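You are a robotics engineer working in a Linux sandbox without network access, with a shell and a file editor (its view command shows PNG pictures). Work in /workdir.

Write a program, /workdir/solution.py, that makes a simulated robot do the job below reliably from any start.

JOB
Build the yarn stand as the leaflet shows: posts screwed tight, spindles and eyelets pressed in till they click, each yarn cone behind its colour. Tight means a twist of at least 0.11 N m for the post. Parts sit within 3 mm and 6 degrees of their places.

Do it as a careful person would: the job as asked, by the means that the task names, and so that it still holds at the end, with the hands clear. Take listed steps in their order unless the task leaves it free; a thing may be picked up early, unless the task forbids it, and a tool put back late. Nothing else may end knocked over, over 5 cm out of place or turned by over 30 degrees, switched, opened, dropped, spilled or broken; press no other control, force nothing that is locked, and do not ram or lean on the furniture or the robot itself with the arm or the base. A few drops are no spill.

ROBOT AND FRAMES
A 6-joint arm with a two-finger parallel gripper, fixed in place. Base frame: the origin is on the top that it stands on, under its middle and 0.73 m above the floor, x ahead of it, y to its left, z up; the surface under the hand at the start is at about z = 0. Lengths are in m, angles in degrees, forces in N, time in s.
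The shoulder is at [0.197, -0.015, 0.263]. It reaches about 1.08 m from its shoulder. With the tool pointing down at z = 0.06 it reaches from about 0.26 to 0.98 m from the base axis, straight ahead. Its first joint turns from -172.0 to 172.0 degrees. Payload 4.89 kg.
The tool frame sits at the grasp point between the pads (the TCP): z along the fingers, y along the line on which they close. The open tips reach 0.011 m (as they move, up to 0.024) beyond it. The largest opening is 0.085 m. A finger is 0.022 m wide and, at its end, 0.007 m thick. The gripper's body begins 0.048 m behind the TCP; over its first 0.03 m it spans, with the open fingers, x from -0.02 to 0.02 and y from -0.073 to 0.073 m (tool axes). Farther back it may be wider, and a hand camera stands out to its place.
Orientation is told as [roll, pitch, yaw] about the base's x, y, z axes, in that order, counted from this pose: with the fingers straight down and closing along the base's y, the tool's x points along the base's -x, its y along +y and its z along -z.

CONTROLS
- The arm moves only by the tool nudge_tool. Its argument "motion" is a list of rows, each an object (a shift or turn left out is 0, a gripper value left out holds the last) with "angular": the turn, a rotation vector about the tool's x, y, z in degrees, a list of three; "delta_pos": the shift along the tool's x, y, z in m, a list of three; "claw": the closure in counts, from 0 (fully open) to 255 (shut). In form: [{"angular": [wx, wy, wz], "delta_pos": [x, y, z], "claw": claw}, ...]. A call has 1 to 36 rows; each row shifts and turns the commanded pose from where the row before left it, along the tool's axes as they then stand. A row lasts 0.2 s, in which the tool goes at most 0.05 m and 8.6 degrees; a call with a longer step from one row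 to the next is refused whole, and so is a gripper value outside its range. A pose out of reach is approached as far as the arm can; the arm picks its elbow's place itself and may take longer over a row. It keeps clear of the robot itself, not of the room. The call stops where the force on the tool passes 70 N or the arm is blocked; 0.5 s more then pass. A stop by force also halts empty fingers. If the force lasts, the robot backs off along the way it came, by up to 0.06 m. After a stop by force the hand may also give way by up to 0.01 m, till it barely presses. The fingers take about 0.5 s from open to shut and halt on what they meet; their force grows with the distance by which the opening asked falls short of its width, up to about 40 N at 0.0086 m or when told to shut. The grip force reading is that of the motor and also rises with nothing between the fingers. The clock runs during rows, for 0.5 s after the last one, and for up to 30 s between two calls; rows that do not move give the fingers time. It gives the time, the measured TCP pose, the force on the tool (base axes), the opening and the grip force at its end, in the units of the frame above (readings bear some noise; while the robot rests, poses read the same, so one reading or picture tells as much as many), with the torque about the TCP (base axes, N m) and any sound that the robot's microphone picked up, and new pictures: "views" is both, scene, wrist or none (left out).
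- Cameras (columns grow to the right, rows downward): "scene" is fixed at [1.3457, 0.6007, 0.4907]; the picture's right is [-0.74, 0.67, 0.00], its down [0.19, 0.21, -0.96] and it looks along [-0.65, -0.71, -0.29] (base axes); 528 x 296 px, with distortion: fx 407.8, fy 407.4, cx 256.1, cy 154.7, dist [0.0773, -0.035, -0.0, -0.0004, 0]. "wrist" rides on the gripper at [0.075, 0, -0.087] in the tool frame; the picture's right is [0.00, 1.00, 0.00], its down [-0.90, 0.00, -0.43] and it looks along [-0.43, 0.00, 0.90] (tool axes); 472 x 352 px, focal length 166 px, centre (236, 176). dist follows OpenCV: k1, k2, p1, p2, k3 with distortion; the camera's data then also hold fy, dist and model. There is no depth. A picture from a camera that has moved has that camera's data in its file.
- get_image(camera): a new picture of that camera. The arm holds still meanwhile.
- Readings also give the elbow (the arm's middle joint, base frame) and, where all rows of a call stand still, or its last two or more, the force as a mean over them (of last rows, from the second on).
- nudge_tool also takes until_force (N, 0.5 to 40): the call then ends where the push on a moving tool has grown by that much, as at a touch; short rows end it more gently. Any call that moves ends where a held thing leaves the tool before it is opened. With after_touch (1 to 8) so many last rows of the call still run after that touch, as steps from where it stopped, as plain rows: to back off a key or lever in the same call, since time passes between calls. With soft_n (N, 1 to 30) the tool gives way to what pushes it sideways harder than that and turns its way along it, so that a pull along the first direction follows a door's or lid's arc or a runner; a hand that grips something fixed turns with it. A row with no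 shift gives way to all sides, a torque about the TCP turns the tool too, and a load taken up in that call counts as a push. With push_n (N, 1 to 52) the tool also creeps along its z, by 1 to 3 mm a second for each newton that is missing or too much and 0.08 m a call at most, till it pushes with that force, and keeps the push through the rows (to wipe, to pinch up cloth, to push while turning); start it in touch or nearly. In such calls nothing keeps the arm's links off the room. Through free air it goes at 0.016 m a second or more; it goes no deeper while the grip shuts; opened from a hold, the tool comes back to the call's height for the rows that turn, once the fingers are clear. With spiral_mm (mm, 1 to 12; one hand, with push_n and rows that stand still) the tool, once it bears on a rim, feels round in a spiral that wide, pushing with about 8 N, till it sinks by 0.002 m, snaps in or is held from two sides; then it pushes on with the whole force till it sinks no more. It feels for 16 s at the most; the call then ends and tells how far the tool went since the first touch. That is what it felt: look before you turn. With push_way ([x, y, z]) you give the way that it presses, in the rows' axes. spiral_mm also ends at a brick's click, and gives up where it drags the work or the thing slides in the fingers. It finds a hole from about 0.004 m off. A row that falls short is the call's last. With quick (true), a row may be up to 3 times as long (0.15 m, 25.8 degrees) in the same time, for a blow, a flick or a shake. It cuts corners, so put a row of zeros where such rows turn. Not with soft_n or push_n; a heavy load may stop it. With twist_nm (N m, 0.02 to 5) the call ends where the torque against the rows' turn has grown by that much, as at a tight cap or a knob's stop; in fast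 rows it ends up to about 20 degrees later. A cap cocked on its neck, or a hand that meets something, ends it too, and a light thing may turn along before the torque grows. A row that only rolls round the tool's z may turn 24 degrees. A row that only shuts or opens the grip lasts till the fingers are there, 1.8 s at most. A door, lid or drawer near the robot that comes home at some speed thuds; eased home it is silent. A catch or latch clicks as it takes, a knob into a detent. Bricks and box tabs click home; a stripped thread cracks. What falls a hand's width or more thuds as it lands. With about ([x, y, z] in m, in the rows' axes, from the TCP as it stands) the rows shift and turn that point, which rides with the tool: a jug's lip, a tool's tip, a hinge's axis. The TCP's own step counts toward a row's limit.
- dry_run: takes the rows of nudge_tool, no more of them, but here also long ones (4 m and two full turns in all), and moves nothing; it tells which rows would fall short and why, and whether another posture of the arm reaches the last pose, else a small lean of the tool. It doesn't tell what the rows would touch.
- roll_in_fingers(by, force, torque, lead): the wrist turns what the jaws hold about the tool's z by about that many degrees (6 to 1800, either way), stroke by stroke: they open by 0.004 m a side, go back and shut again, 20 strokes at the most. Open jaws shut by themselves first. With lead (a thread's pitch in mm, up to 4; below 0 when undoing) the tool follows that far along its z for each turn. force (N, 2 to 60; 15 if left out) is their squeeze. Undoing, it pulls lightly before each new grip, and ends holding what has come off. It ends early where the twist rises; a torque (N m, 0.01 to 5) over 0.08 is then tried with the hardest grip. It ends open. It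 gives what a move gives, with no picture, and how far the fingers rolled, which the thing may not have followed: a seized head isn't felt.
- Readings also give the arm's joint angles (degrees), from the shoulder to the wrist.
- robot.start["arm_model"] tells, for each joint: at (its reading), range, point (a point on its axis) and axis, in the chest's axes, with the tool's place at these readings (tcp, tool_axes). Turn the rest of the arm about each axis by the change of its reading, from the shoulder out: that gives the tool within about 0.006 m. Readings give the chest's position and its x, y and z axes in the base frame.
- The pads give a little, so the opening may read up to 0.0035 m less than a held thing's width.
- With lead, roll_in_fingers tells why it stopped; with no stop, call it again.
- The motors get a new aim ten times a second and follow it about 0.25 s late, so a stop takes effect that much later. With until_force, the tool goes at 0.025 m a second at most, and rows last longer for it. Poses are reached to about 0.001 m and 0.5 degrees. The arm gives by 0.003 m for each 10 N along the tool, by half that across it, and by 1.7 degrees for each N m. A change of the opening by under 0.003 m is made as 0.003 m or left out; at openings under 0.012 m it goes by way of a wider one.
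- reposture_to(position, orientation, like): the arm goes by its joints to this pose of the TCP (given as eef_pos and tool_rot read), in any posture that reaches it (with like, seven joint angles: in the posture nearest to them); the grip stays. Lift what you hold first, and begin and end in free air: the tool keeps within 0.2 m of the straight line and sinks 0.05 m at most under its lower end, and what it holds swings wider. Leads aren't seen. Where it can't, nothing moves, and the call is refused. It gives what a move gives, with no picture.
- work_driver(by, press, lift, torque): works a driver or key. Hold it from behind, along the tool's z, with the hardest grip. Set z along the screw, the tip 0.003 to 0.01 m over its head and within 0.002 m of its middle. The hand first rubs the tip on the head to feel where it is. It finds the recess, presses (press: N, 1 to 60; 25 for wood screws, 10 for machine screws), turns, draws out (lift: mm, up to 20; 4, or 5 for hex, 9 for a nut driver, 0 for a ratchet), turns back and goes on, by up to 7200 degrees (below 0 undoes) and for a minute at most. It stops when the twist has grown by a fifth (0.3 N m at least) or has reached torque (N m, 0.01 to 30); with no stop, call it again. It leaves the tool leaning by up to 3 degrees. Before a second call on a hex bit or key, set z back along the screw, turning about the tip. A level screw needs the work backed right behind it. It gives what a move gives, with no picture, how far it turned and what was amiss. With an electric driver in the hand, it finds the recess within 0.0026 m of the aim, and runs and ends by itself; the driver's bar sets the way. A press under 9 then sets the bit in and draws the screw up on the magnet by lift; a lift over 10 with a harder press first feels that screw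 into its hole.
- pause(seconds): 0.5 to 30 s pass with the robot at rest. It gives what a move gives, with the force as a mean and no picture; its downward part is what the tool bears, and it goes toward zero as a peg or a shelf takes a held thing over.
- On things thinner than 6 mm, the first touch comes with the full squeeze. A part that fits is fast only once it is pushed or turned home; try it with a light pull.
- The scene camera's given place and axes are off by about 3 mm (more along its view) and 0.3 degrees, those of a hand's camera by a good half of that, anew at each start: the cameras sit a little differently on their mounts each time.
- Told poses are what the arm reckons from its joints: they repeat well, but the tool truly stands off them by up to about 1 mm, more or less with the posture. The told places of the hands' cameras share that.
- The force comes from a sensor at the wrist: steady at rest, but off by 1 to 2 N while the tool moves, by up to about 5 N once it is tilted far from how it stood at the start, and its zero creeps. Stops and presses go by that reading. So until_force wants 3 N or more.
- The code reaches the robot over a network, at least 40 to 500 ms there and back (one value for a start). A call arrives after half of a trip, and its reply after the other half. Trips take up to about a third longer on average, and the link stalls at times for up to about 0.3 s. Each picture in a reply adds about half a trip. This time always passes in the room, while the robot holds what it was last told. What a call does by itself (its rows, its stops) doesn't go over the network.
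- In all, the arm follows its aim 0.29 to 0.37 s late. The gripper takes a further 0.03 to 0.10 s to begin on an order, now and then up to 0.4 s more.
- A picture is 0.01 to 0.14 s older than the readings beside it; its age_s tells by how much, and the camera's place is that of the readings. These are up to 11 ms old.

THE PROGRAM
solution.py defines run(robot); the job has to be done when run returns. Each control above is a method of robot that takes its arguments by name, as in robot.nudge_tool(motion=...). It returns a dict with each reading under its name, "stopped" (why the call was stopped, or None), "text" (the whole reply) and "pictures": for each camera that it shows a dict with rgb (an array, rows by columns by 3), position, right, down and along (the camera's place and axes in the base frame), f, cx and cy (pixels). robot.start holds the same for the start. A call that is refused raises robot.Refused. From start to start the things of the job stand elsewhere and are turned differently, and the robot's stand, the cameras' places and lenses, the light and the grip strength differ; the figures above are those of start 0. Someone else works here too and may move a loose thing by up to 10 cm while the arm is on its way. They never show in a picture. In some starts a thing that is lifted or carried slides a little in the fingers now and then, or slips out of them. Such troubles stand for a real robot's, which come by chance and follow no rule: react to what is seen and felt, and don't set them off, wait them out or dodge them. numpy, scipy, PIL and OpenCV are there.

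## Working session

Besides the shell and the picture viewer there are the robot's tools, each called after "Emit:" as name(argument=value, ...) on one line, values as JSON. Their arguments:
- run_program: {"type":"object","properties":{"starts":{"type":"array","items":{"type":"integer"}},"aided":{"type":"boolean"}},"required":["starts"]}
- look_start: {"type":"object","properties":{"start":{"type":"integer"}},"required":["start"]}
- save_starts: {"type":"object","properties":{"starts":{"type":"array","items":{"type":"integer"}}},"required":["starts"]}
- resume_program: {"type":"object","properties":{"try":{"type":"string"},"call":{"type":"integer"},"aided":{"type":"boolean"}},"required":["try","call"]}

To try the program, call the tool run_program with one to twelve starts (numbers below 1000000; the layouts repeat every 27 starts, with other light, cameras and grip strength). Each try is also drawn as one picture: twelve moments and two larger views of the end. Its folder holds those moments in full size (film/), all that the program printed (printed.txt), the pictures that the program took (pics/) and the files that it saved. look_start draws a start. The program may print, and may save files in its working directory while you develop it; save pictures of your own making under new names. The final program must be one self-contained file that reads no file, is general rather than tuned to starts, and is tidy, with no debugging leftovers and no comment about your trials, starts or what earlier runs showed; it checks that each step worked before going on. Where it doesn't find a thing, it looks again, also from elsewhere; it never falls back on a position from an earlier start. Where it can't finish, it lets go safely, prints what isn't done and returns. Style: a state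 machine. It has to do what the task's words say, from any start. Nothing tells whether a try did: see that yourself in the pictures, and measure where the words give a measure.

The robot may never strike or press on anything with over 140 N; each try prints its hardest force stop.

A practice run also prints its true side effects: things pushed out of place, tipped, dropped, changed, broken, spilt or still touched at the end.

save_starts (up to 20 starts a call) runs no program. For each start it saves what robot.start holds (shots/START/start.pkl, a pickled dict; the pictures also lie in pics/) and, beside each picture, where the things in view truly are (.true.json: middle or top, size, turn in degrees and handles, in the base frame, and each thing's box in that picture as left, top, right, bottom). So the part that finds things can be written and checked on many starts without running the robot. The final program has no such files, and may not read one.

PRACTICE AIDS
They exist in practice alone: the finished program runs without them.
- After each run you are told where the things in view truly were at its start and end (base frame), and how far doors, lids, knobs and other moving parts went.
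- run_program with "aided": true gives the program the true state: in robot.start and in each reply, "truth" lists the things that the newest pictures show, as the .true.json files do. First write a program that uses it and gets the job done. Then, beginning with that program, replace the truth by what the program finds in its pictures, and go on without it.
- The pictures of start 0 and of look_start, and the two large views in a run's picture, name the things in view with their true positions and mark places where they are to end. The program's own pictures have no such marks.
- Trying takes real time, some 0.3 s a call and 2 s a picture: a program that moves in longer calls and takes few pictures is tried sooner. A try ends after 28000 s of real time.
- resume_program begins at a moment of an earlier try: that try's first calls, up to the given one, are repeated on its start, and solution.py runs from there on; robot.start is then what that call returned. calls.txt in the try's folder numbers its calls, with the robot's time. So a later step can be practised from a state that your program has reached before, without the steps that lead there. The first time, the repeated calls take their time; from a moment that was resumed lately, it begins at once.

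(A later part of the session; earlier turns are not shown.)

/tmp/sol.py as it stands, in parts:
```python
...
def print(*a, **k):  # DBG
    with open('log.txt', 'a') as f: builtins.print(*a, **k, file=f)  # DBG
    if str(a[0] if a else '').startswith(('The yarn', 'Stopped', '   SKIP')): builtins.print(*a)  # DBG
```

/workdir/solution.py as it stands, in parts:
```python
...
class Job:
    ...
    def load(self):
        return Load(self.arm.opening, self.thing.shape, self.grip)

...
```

```bash
cd /workdir && cat dev/t_cones.py | head -60; python dev/t_cones.py 045_start135 045_start136 045_start137 045_start141 045_start142 045_start143 045_start146 045_start147 045_start149 045_start150 045_start151 045_start153
```

```text
import sys,json
sys.path.insert(0,'/workdir/dev')
from lib import *
from PIL import Image
def measure(run):
    cam=Camera()
    def view(n,op=FULL_OPENING):
        d=json.load(open(f'runs/{run}/pics/{n:03d}_wrist.json')); d['rgb']=np.array(Image.open(f'runs/{run}/pics/{n:03d}_wrist.png').convert('RGB'))
        v=View(d,op,cam); v.n=n; return v
    nums=sorted(int(f.split('/')[-1][:3]) for f in glob.glob(f'runs/{run}/pics/*_wrist.png'))
    sv=[view(n) for n in nums[1:10]]
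    found=[fit([sv[0]],BASE,p,(0.01,0.01,0,0,0,3)) for p in find_boards(sv[:1],BASE,BASE_TOP,sv[0].tool.p,0.7)]
    base,q=max(found,key=lambda f:f[1])
    base,q=calibrate(cam,sv[:6],base); base,q=calibrate(cam,sv,base)
    # the second round of cone checks: four pairs of consecutive pictures
    pairs=[n for n in nums if n+1 in nums]
    groups=[pairs[i:i+4] for i in range(len(pairs)-3) if pairs[i+3]-pairs[i]<20]
    vs=[view(n+1) for n in groups[-1]]
    stand=Assembly([(BASE,Pose())]+[(POST,Pose((u,0,-0.009))) for u in POST_PLACES])
    b=base
    for _ in range(2):
        b,qb=fit(vs,stand,b,(0.004,0.004,0,0,0,1),[(CONE,b@Pose((u,0,0.0085))) for u in CONE_PLACES])
    out=[]
    for u in CONE_PLACES:
        seat=b@Pose((u,0,0.0085))
        others=[(CONE,b@Pose((w,0,0.0085))) for w in CONE_PLACES if w!=u]
        p,qq=fit(vs,CONE,seat,(0.003,0.003,0.0005,2,2,0),others,pivot=0.042)
        d=b.local(p(0.042*Z))-[u,0,0.0505]
        out.append('%5.1f %5.1f =%4.1f t%3.1f q%.2f |'%(*(d[:2]*1000),np.linalg.norm(d)*1000,angle(p.axis,Z),qq))
    return ' '.join([run,'base %.4f %.4f q%.2f |'%(*b.p[:2],qb)]+out)
if __name__=='__main__':
    from multiprocessing import Pool
    def safe(r):
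        try: return measure(r)
        except Exception as e: return f'{r} {e!r}'
    for r in sys.argv[1:]: print(safe(r),flush=True)
045_start135 base 0.5391 -0.3321 q0.83 |  -1.0   0.4 = 1.4 t0.2 q0.78 |  -1.9  -0.0 = 2.0 t0.0 q0.83 |  -2.2   0.3 = 2.5 t0.6 q0.84 |  -0.2  -0.0 = 1.0 t0.3 q0.79 |
045_start136 base 0.6401 -0.2805 q0.86 |  -1.4  -0.4 = 1.6 t0.1 q0.79 |   0.4   0.5 = 0.8 t0.7 q0.87 |  -1.1  -0.1 = 1.3 t0.8 q0.84 |   0.7   0.0 = 1.0 t0.2 q0.81 |
045_start137 base 0.5912 -0.3303 q0.83 |  -1.5  -0.0 = 1.6 t0.4 q0.84 |  -1.2   0.1 = 1.3 t0.3 q0.85 |  -1.2  -0.1 = 1.5 t0.4 q0.81 |  -0.5   0.6 = 0.9 t0.6 q0.79 |
045_start141 IndexError('list index out of range')
045_start142 base 0.5907 -0.2812 q0.83 |  -0.0   0.5 = 0.7 t0.2 q0.83 |   1.6   1.0 = 2.0 t0.4 q0.86 |   1.2  -0.7 = 1.5 t0.4 q0.85 |   1.5   0.1 = 1.5 t0.3 q0.88 |
045_start143 base 0.5897 -0.3291 q0.84 |  -2.2   0.5 = 2.4 t0.4 q0.82 |  -1.7   0.6 = 1.9 t0.5 q0.86 |  -1.7   0.4 = 2.0 t0.8 q0.84 |  -2.1   0.7 = 2.5 t0.6 q0.81 |
045_start146 base 0.6405 -0.2803 q0.82 |  -0.1   0.8 = 0.9 t0.3 q0.80 |   0.8   0.7 = 1.3 t0.2 q0.88 |   1.5   0.5 = 1.8 t0.5 q0.87 |   0.2  -0.7 = 1.1 t0.5 q0.80 |
045_start147 base 0.5898 -0.3293 q0.84 |  -0.6   0.3 = 0.8 t0.5 q0.82 |  -1.4  -0.4 = 1.5 t0.3 q0.89 |  -0.4  -0.5 = 1.1 t0.0 q0.86 |  -0.6   1.1 = 1.4 t0.5 q0.81 |
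045_start149 base 0.6407 -0.2795 q0.86 |  -2.0   0.2 = 2.1 t0.2 q0.83 |  -0.1  -1.7 = 1.9 t0.3 q0.86 |  -1.9   0.1 = 2.2 t0.7 q0.84 |   0.9  -0.3 = 1.2 t0.6 q0.77 |
045_start150 base 0.6401 -0.2791 q0.81 |   0.7   0.7 = 1.1 t0.1 q0.68 |   1.7   0.9 = 2.0 t0.8 q0.78 |  -0.2  -0.6 = 1.3 t0.8 q0.75 |   0.5   0.4 = 0.9 t0.6 q0.75 |
045_start151 base 0.6416 -0.2812 q0.83 |   1.3   1.1 = 1.8 t0.4 q0.78 |  -2.1   0.4 = 2.2 t0.3 q0.83 |  -2.0  -0.1 = 2.1 t0.8 q0.79 |   0.5  -1.2 = 1.4 t0.5 q0.73 |
045_start153 base 0.6412 -0.3293 q0.80 |  -0.5   0.1 = 0.5 t0.1 q0.81 |  -1.6   0.1 = 1.6 t0.2 q0.85 |  -1.4   0.3 = 1.4 t0.4 q0.85 |   1.3   0.4 = 1.4 t0.4 q0.81 |
```

View /workdir/dev/end45.png

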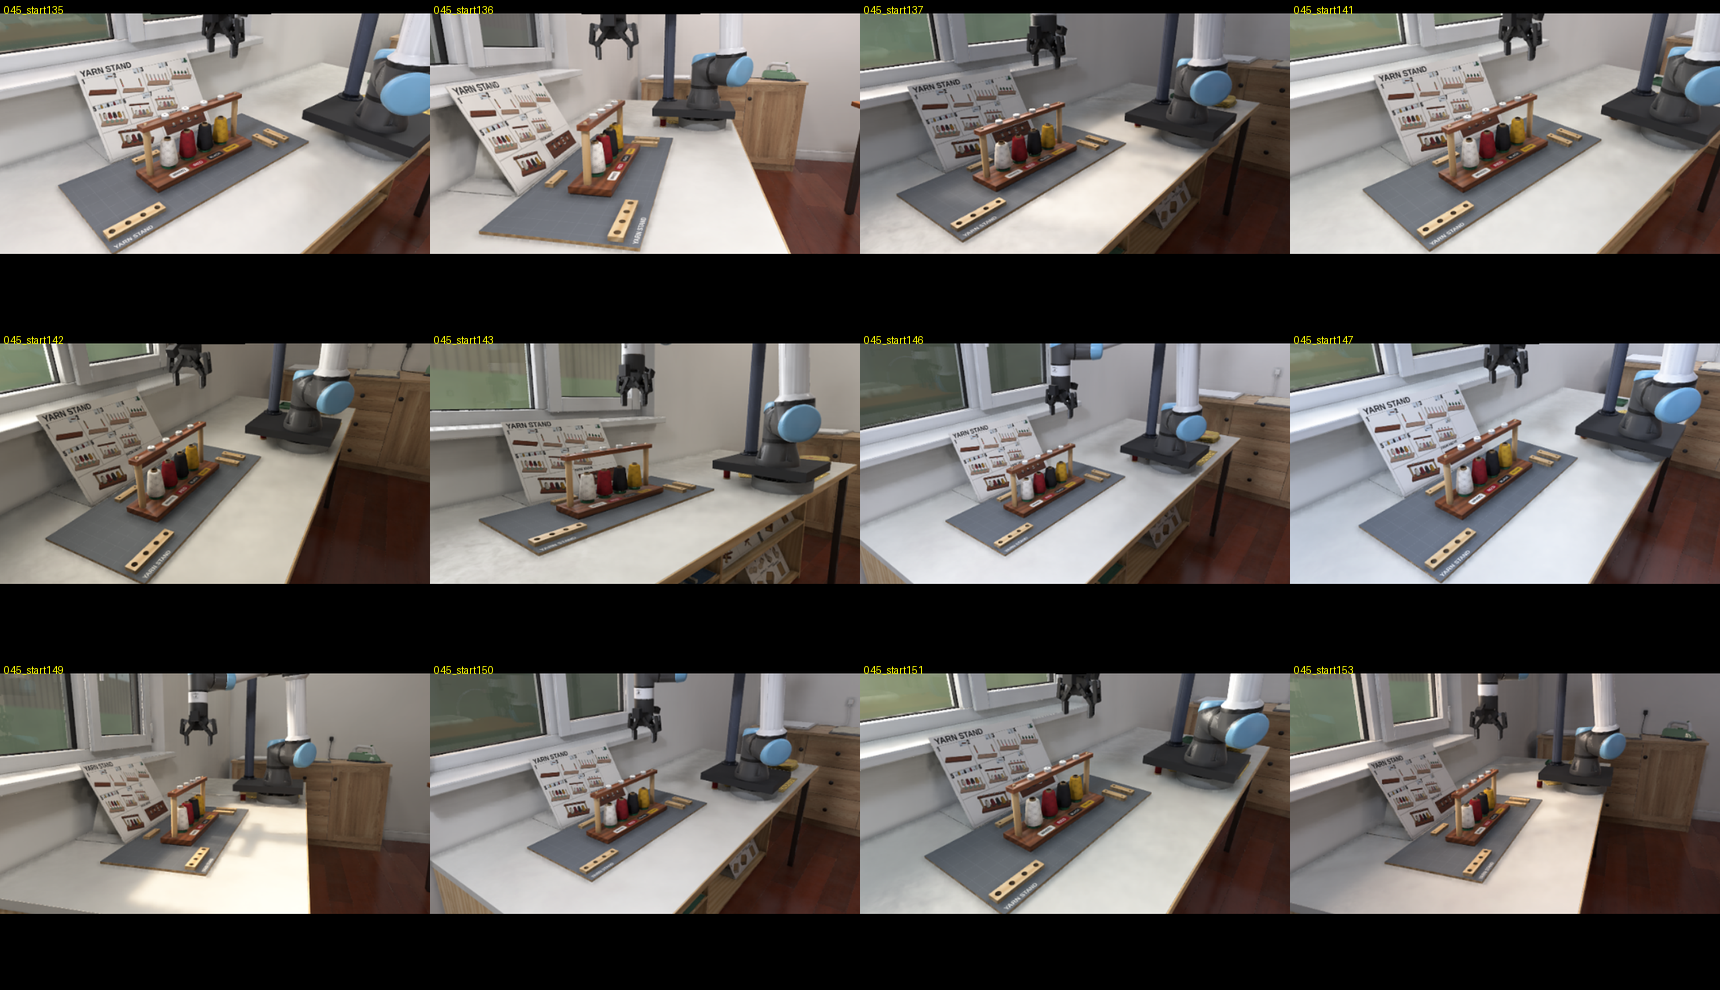

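```bash
cd /workdir && ls runs/045_start141 runs/045_start141/pics | head -150 | tr '\n' ' '; echo; cat runs/045_start141/printed.txt; tail -30 runs/045_start141/calls.txt
```

```text
runs/045_start141: calls.txt film film.png pics printed.txt solution.py  runs/045_start141/pics: 000_scene.json 000_scene.png 000_wrist.json 000_wrist.png 003_wrist.json 003_wrist.png 007_wrist.json 007_wrist.png 011_wrist.json 011_wrist.png 014_wrist.json 014_wrist.png 018_wrist.json 018_wrist.png 021_wrist.json 021_wrist.png 025_wrist.json 025_wrist.png 029_wrist.json 029_wrist.png 033_wrist.json 033_wrist.png 038_wrist.json 038_wrist.png 042_wrist.json 042_wrist.png 050_wrist.json 050_wrist.png 053_wrist.json 053_wrist.png 096_wrist.json 096_wrist.png 099_wrist.json 099_wrist.png 103_wrist.json 103_wrist.png 107_wrist.json 107_wrist.png 109_wrist.json 109_wrist.png 117_wrist.json 117_wrist.png 119_wrist.json 119_wrist.png 164_wrist.json 164_wrist.png 169_wrist.json 169_wrist.png 172_wrist.json 172_wrist.png 180_wrist.json 180_wrist.png 182_wrist.json 182_wrist.png 196_wrist.json 196_wrist.png 201_wrist.json 201_wrist.png 204_wrist.json 204_wrist.png 211_wrist.json 211_wrist.png 214_wrist.json 214_wrist.png 226_wrist.json 226_wrist.png 231_wrist.json 231_wrist.png 234_wrist.json 234_wrist.png 242_wrist.json 242_wrist.png 244_wrist.json 244_wrist.png 255_wrist.json 255_wrist.png 260_wrist.json 260_wrist.png 263_wrist.json 263_wrist.png 270_wrist.json 270_wrist.png 273_wrist.json 273_wrist.png 288_wrist.json 288_wrist.png 293_wrist.json 293_wrist.png 296_wrist.json 296_wrist.png 303_wrist.json 303_wrist.png 305_wrist.json 305_wrist.png 315_wrist.json 315_wrist.png 320_wrist.json 320_wrist.png 324_wrist.json 324_wrist.png 331_wrist.json 331_wrist.png 333_wrist.json 333_wrist.png 344_wrist.json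 344_wrist.png 349_wrist.json 349_wrist.png 352_wrist.json 352_wrist.png 360_wrist.json 360_wrist.png 362_wrist.json 362_wrist.png 371_wrist.json 371_wrist.png 376_wrist.json 376_wrist.png 380_wrist.json 380_wrist.png 387_wrist.json 387_wrist.png 389_wrist.json 389_wrist.png 401_wrist.json 401_wrist.png 406_wrist.json 406_wrist.png 409_wrist.json 409_wrist.png 416_wrist.json 416_wrist.png 418_wrist.json 418_wrist.png 428_wrist.json 428_wrist.png 433_wrist.json 433_wrist.png 436_wrist.json 436_wrist.png 444_wrist.json 
The yarn stand is built.
633 1057.6 s get_image
634 1058.7 s dry_run
635 1059.3 s dry_run
636 1064.0 s nudge_tool
637 1064.5 s get_image
638 1066.5 s nudge_tool
639 1068.1 s nudge_tool
640 1068.6 s get_image
641 1070.2 s nudge_tool
642 1071.7 s pause
643 1073.2 s nudge_tool
644 1074.0 s dry_run
645 1074.5 s dry_run
646 1079.0 s nudge_tool
647 1079.4 s get_image
648 1081.8 s nudge_tool
649 1082.2 s get_image
650 1083.9 s nudge_tool
651 1085.1 s nudge_tool
652 1086.2 s nudge_tool
653 1089.0 s nudge_tool
654 1090.7 s nudge_tool
655 1092.1 s nudge_tool
656 1093.2 s nudge_tool
657 1095.0 s nudge_tool
658 1096.7 s nudge_tool
659 1097.1 s get_image
660 1097.9 s dry_run
661 1099.5 s nudge_tool
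662 1099.9 s get_image
```

```bash
cd /workdir && ls runs/045_start141/pics/*_wrist.png | sed 's/.*\///; s/_wrist.png//' | tr '\n' ' '; echo; python - <<'E'
import json,glob
for f in sorted(glob.glob('runs/045_start141/pics/*_wrist.json')):
    n=int(f.split('/')[-1][:3])
    if 430<n<600:
        d=json.load(open(f)); print(n,[round(x,3) for x in d['position']],[round(x,2) for x in d['along']])
E
grep -n "def check_cone\|def .*cone" solution.py
```

```text
000 003 007 011 014 018 021 025 029 033 038 042 050 053 096 099 103 107 109 117 119 164 169 172 180 182 196 201 204 211 214 226 231 234 242 244 255 260 263 270 273 288 293 296 303 305 315 320 324 331 333 344 349 352 360 362 371 376 380 387 389 401 406 409 416 418 428 433 436 444 446 455 460 463 471 473 482 487 490 492 500 502 511 514 515 518 519 522 524 527 528 533 537 540 547 549 559 563 566 573 575 587 592 595 602 604 615 619 622 630 632 640 648 656 665 673 686 690 693 700 703 713 716 
433 [0.761, -0.268, 0.224] [0.41, -0.15, -0.9]
436 [0.762, -0.268, 0.173] [0.41, -0.15, -0.9]
444 [0.554, -0.318, 0.312] [0.43, -0.07, -0.9]
446 [0.554, -0.319, 0.29] [0.43, -0.07, -0.9]
455 [0.553, -0.318, 0.253] [0.43, -0.07, -0.9]
460 [0.759, -0.407, 0.224] [0.43, 0.08, -0.9]
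463 [0.758, -0.406, 0.172] [0.43, 0.08, -0.9]
471 [0.482, -0.332, 0.312] [0.44, 0.0, -0.9]
473 [0.483, -0.331, 0.289] [0.43, -0.0, -0.9]
482 [0.483, -0.331, 0.254] [0.43, -0.0, -0.9]
487 [0.847, -0.32, 0.223] [0.41, 0.15, -0.9]
490 [0.846, -0.32, 0.172] [0.41, 0.15, -0.9]
492 [0.847, -0.318, 0.172] [0.41, 0.15, -0.9]
500 [0.43, -0.284, 0.311] [0.33, -0.28, -0.9]
502 [0.43, -0.284, 0.288] [0.33, -0.28, -0.9]
511 [0.43, -0.283, 0.252] [0.33, -0.28, -0.9]
514 [0.634, -0.331, 0.238] [0.43, -0.0, -0.9]
515 [0.634, -0.332, 0.238] [0.43, -0.0, -0.9]
518 [0.563, -0.331, 0.238] [0.43, -0.0, -0.9]
519 [0.563, -0.331, 0.238] [0.43, -0.0, -0.9]
522 [0.493, -0.331, 0.238] [0.43, -0.0, -0.9]
524 [0.493, -0.331, 0.238] [0.43, -0.0, -0.9]
527 [0.424, -0.331, 0.238] [0.43, -0.0, -0.9]
528 [0.424, -0.331, 0.238] [0.43, -0.0, -0.9]
533 [0.633, -0.043, 0.307] [0.43, -0.32, -0.84]
537 [0.629, -0.101, 0.138] [0.45, -0.36, -0.82]
540 [0.632, -0.117, 0.117] [0.44, -0.31, -0.84]
547 [0.516, -0.332, 0.387] [0.45, 0.0, -0.89]
549 [0.517, -0.332, 0.317] [0.45, 0.0, -0.89]
559 [0.516, -0.332, 0.317] [0.45, 0.0, -0.89]
563 [0.743, -0.212, 0.164] [0.43, 0.0, -0.9]
566 [0.742, -0.21, 0.133] [0.43, -0.0, -0.9]
573 [0.623, -0.332, 0.397] [0.44, 0.0, -0.9]
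575 [0.624, -0.332, 0.317] [0.44, 0.0, -0.9]
587 [0.623, -0.332, 0.328] [0.44, 0.0, -0.9]
592 [0.783, -0.211, 0.164] [0.43, -0.0, -0.9]
595 [0.782, -0.21, 0.133] [0.43, -0.0, -0.9]
```

```bash
cd /workdir && sed 's/^    pairs=\[n for n.*/    pass/; s/^    groups=.*/    pass/; s/^    vs=\[view(n+1) for n in groups\[-1\]\]/    vs=[view(n) for n in (515,519,524,528)]/' dev/t_cones.py > dev/t_cones141.py && python dev/t_cones141.py 045_start141; cat runs/045_start146/printed.txt runs/045_start153/printed.txt; grep -n "open(\|import \|print(" solution.py | head -40
```

```text
045_start141 base 0.5926 -0.3309 q0.82 |  -0.3   0.6 = 1.0 t0.3 q0.78 |  -1.9   0.2 = 2.0 t0.2 q0.79 |  -0.6  -0.6 = 1.2 t0.5 q0.77 |  -0.5   0.6 = 1.1 t0.4 q0.76 |
Beginning again on the cone holder at -105 mm from the middle of the base: the cone holder slipped out of the fingers.
The yarn stand is built.
Beginning again on the red yarn cone at +35 mm from the middle of the base: the yarn cone slipped out of the fingers.
The yarn stand is built.
7:import heapq
8:from dataclasses import dataclass, replace
9:from enum import Enum, auto
10:from functools import cached_property, lru_cache
11:from itertools import product, zip_longest
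13:import cv2
14:import numpy as np
15:from scipy.spatial.distance import cdist
16:from scipy.spatial.transform import Rotation
2080:                print(f'Beginning again on the {self.step}: {trouble}.')
2659:            print('The yarn stand is built.')
2661:            print(f'Stopped, because {self.trouble}. Not done:')
2663:                print(f'  {step}')
2665:            print(doubt)
```

View /workdir/runs/045_start141/film.png

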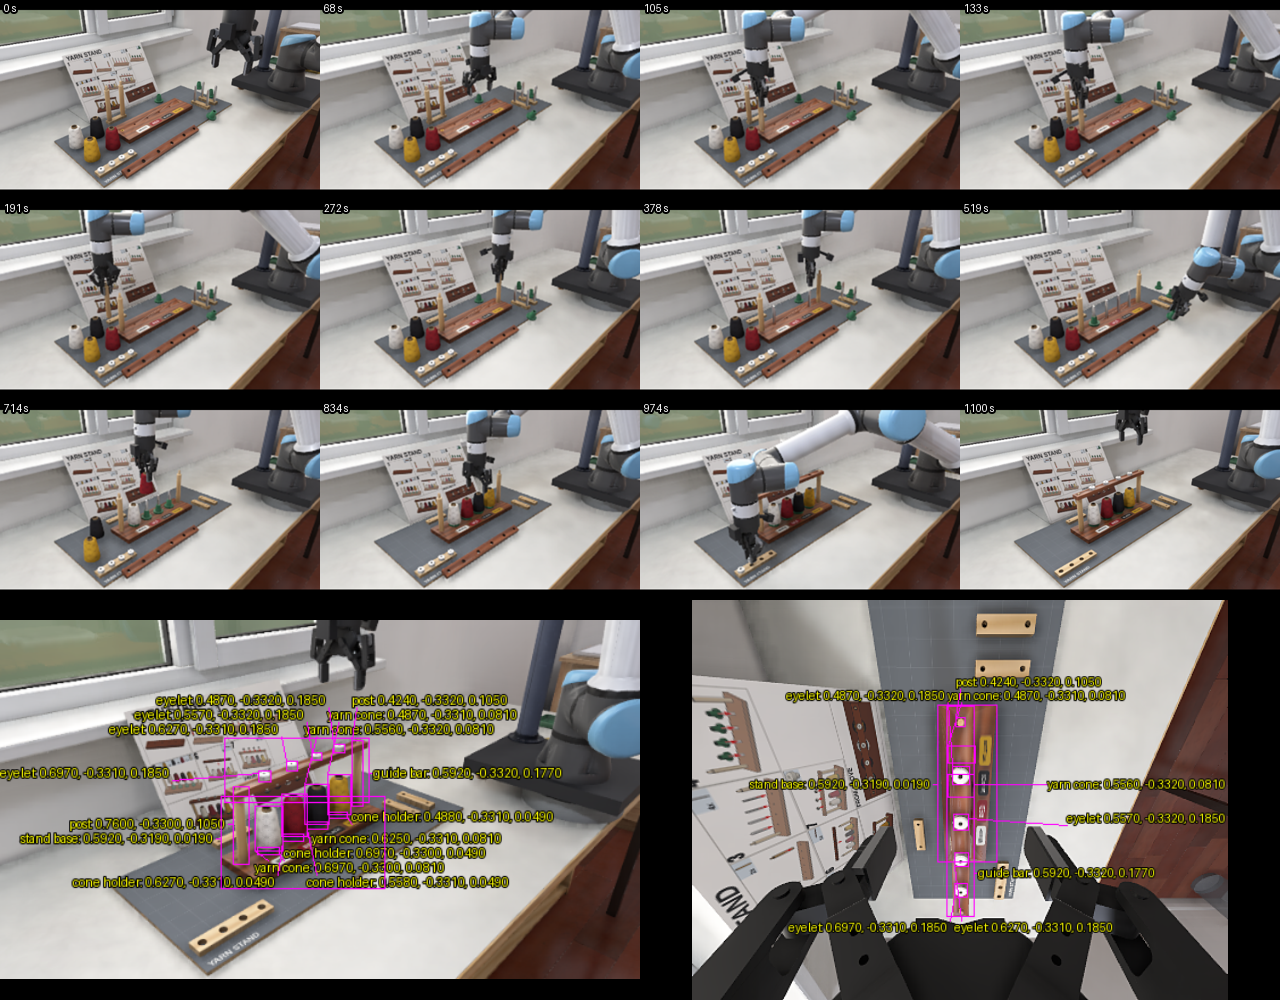

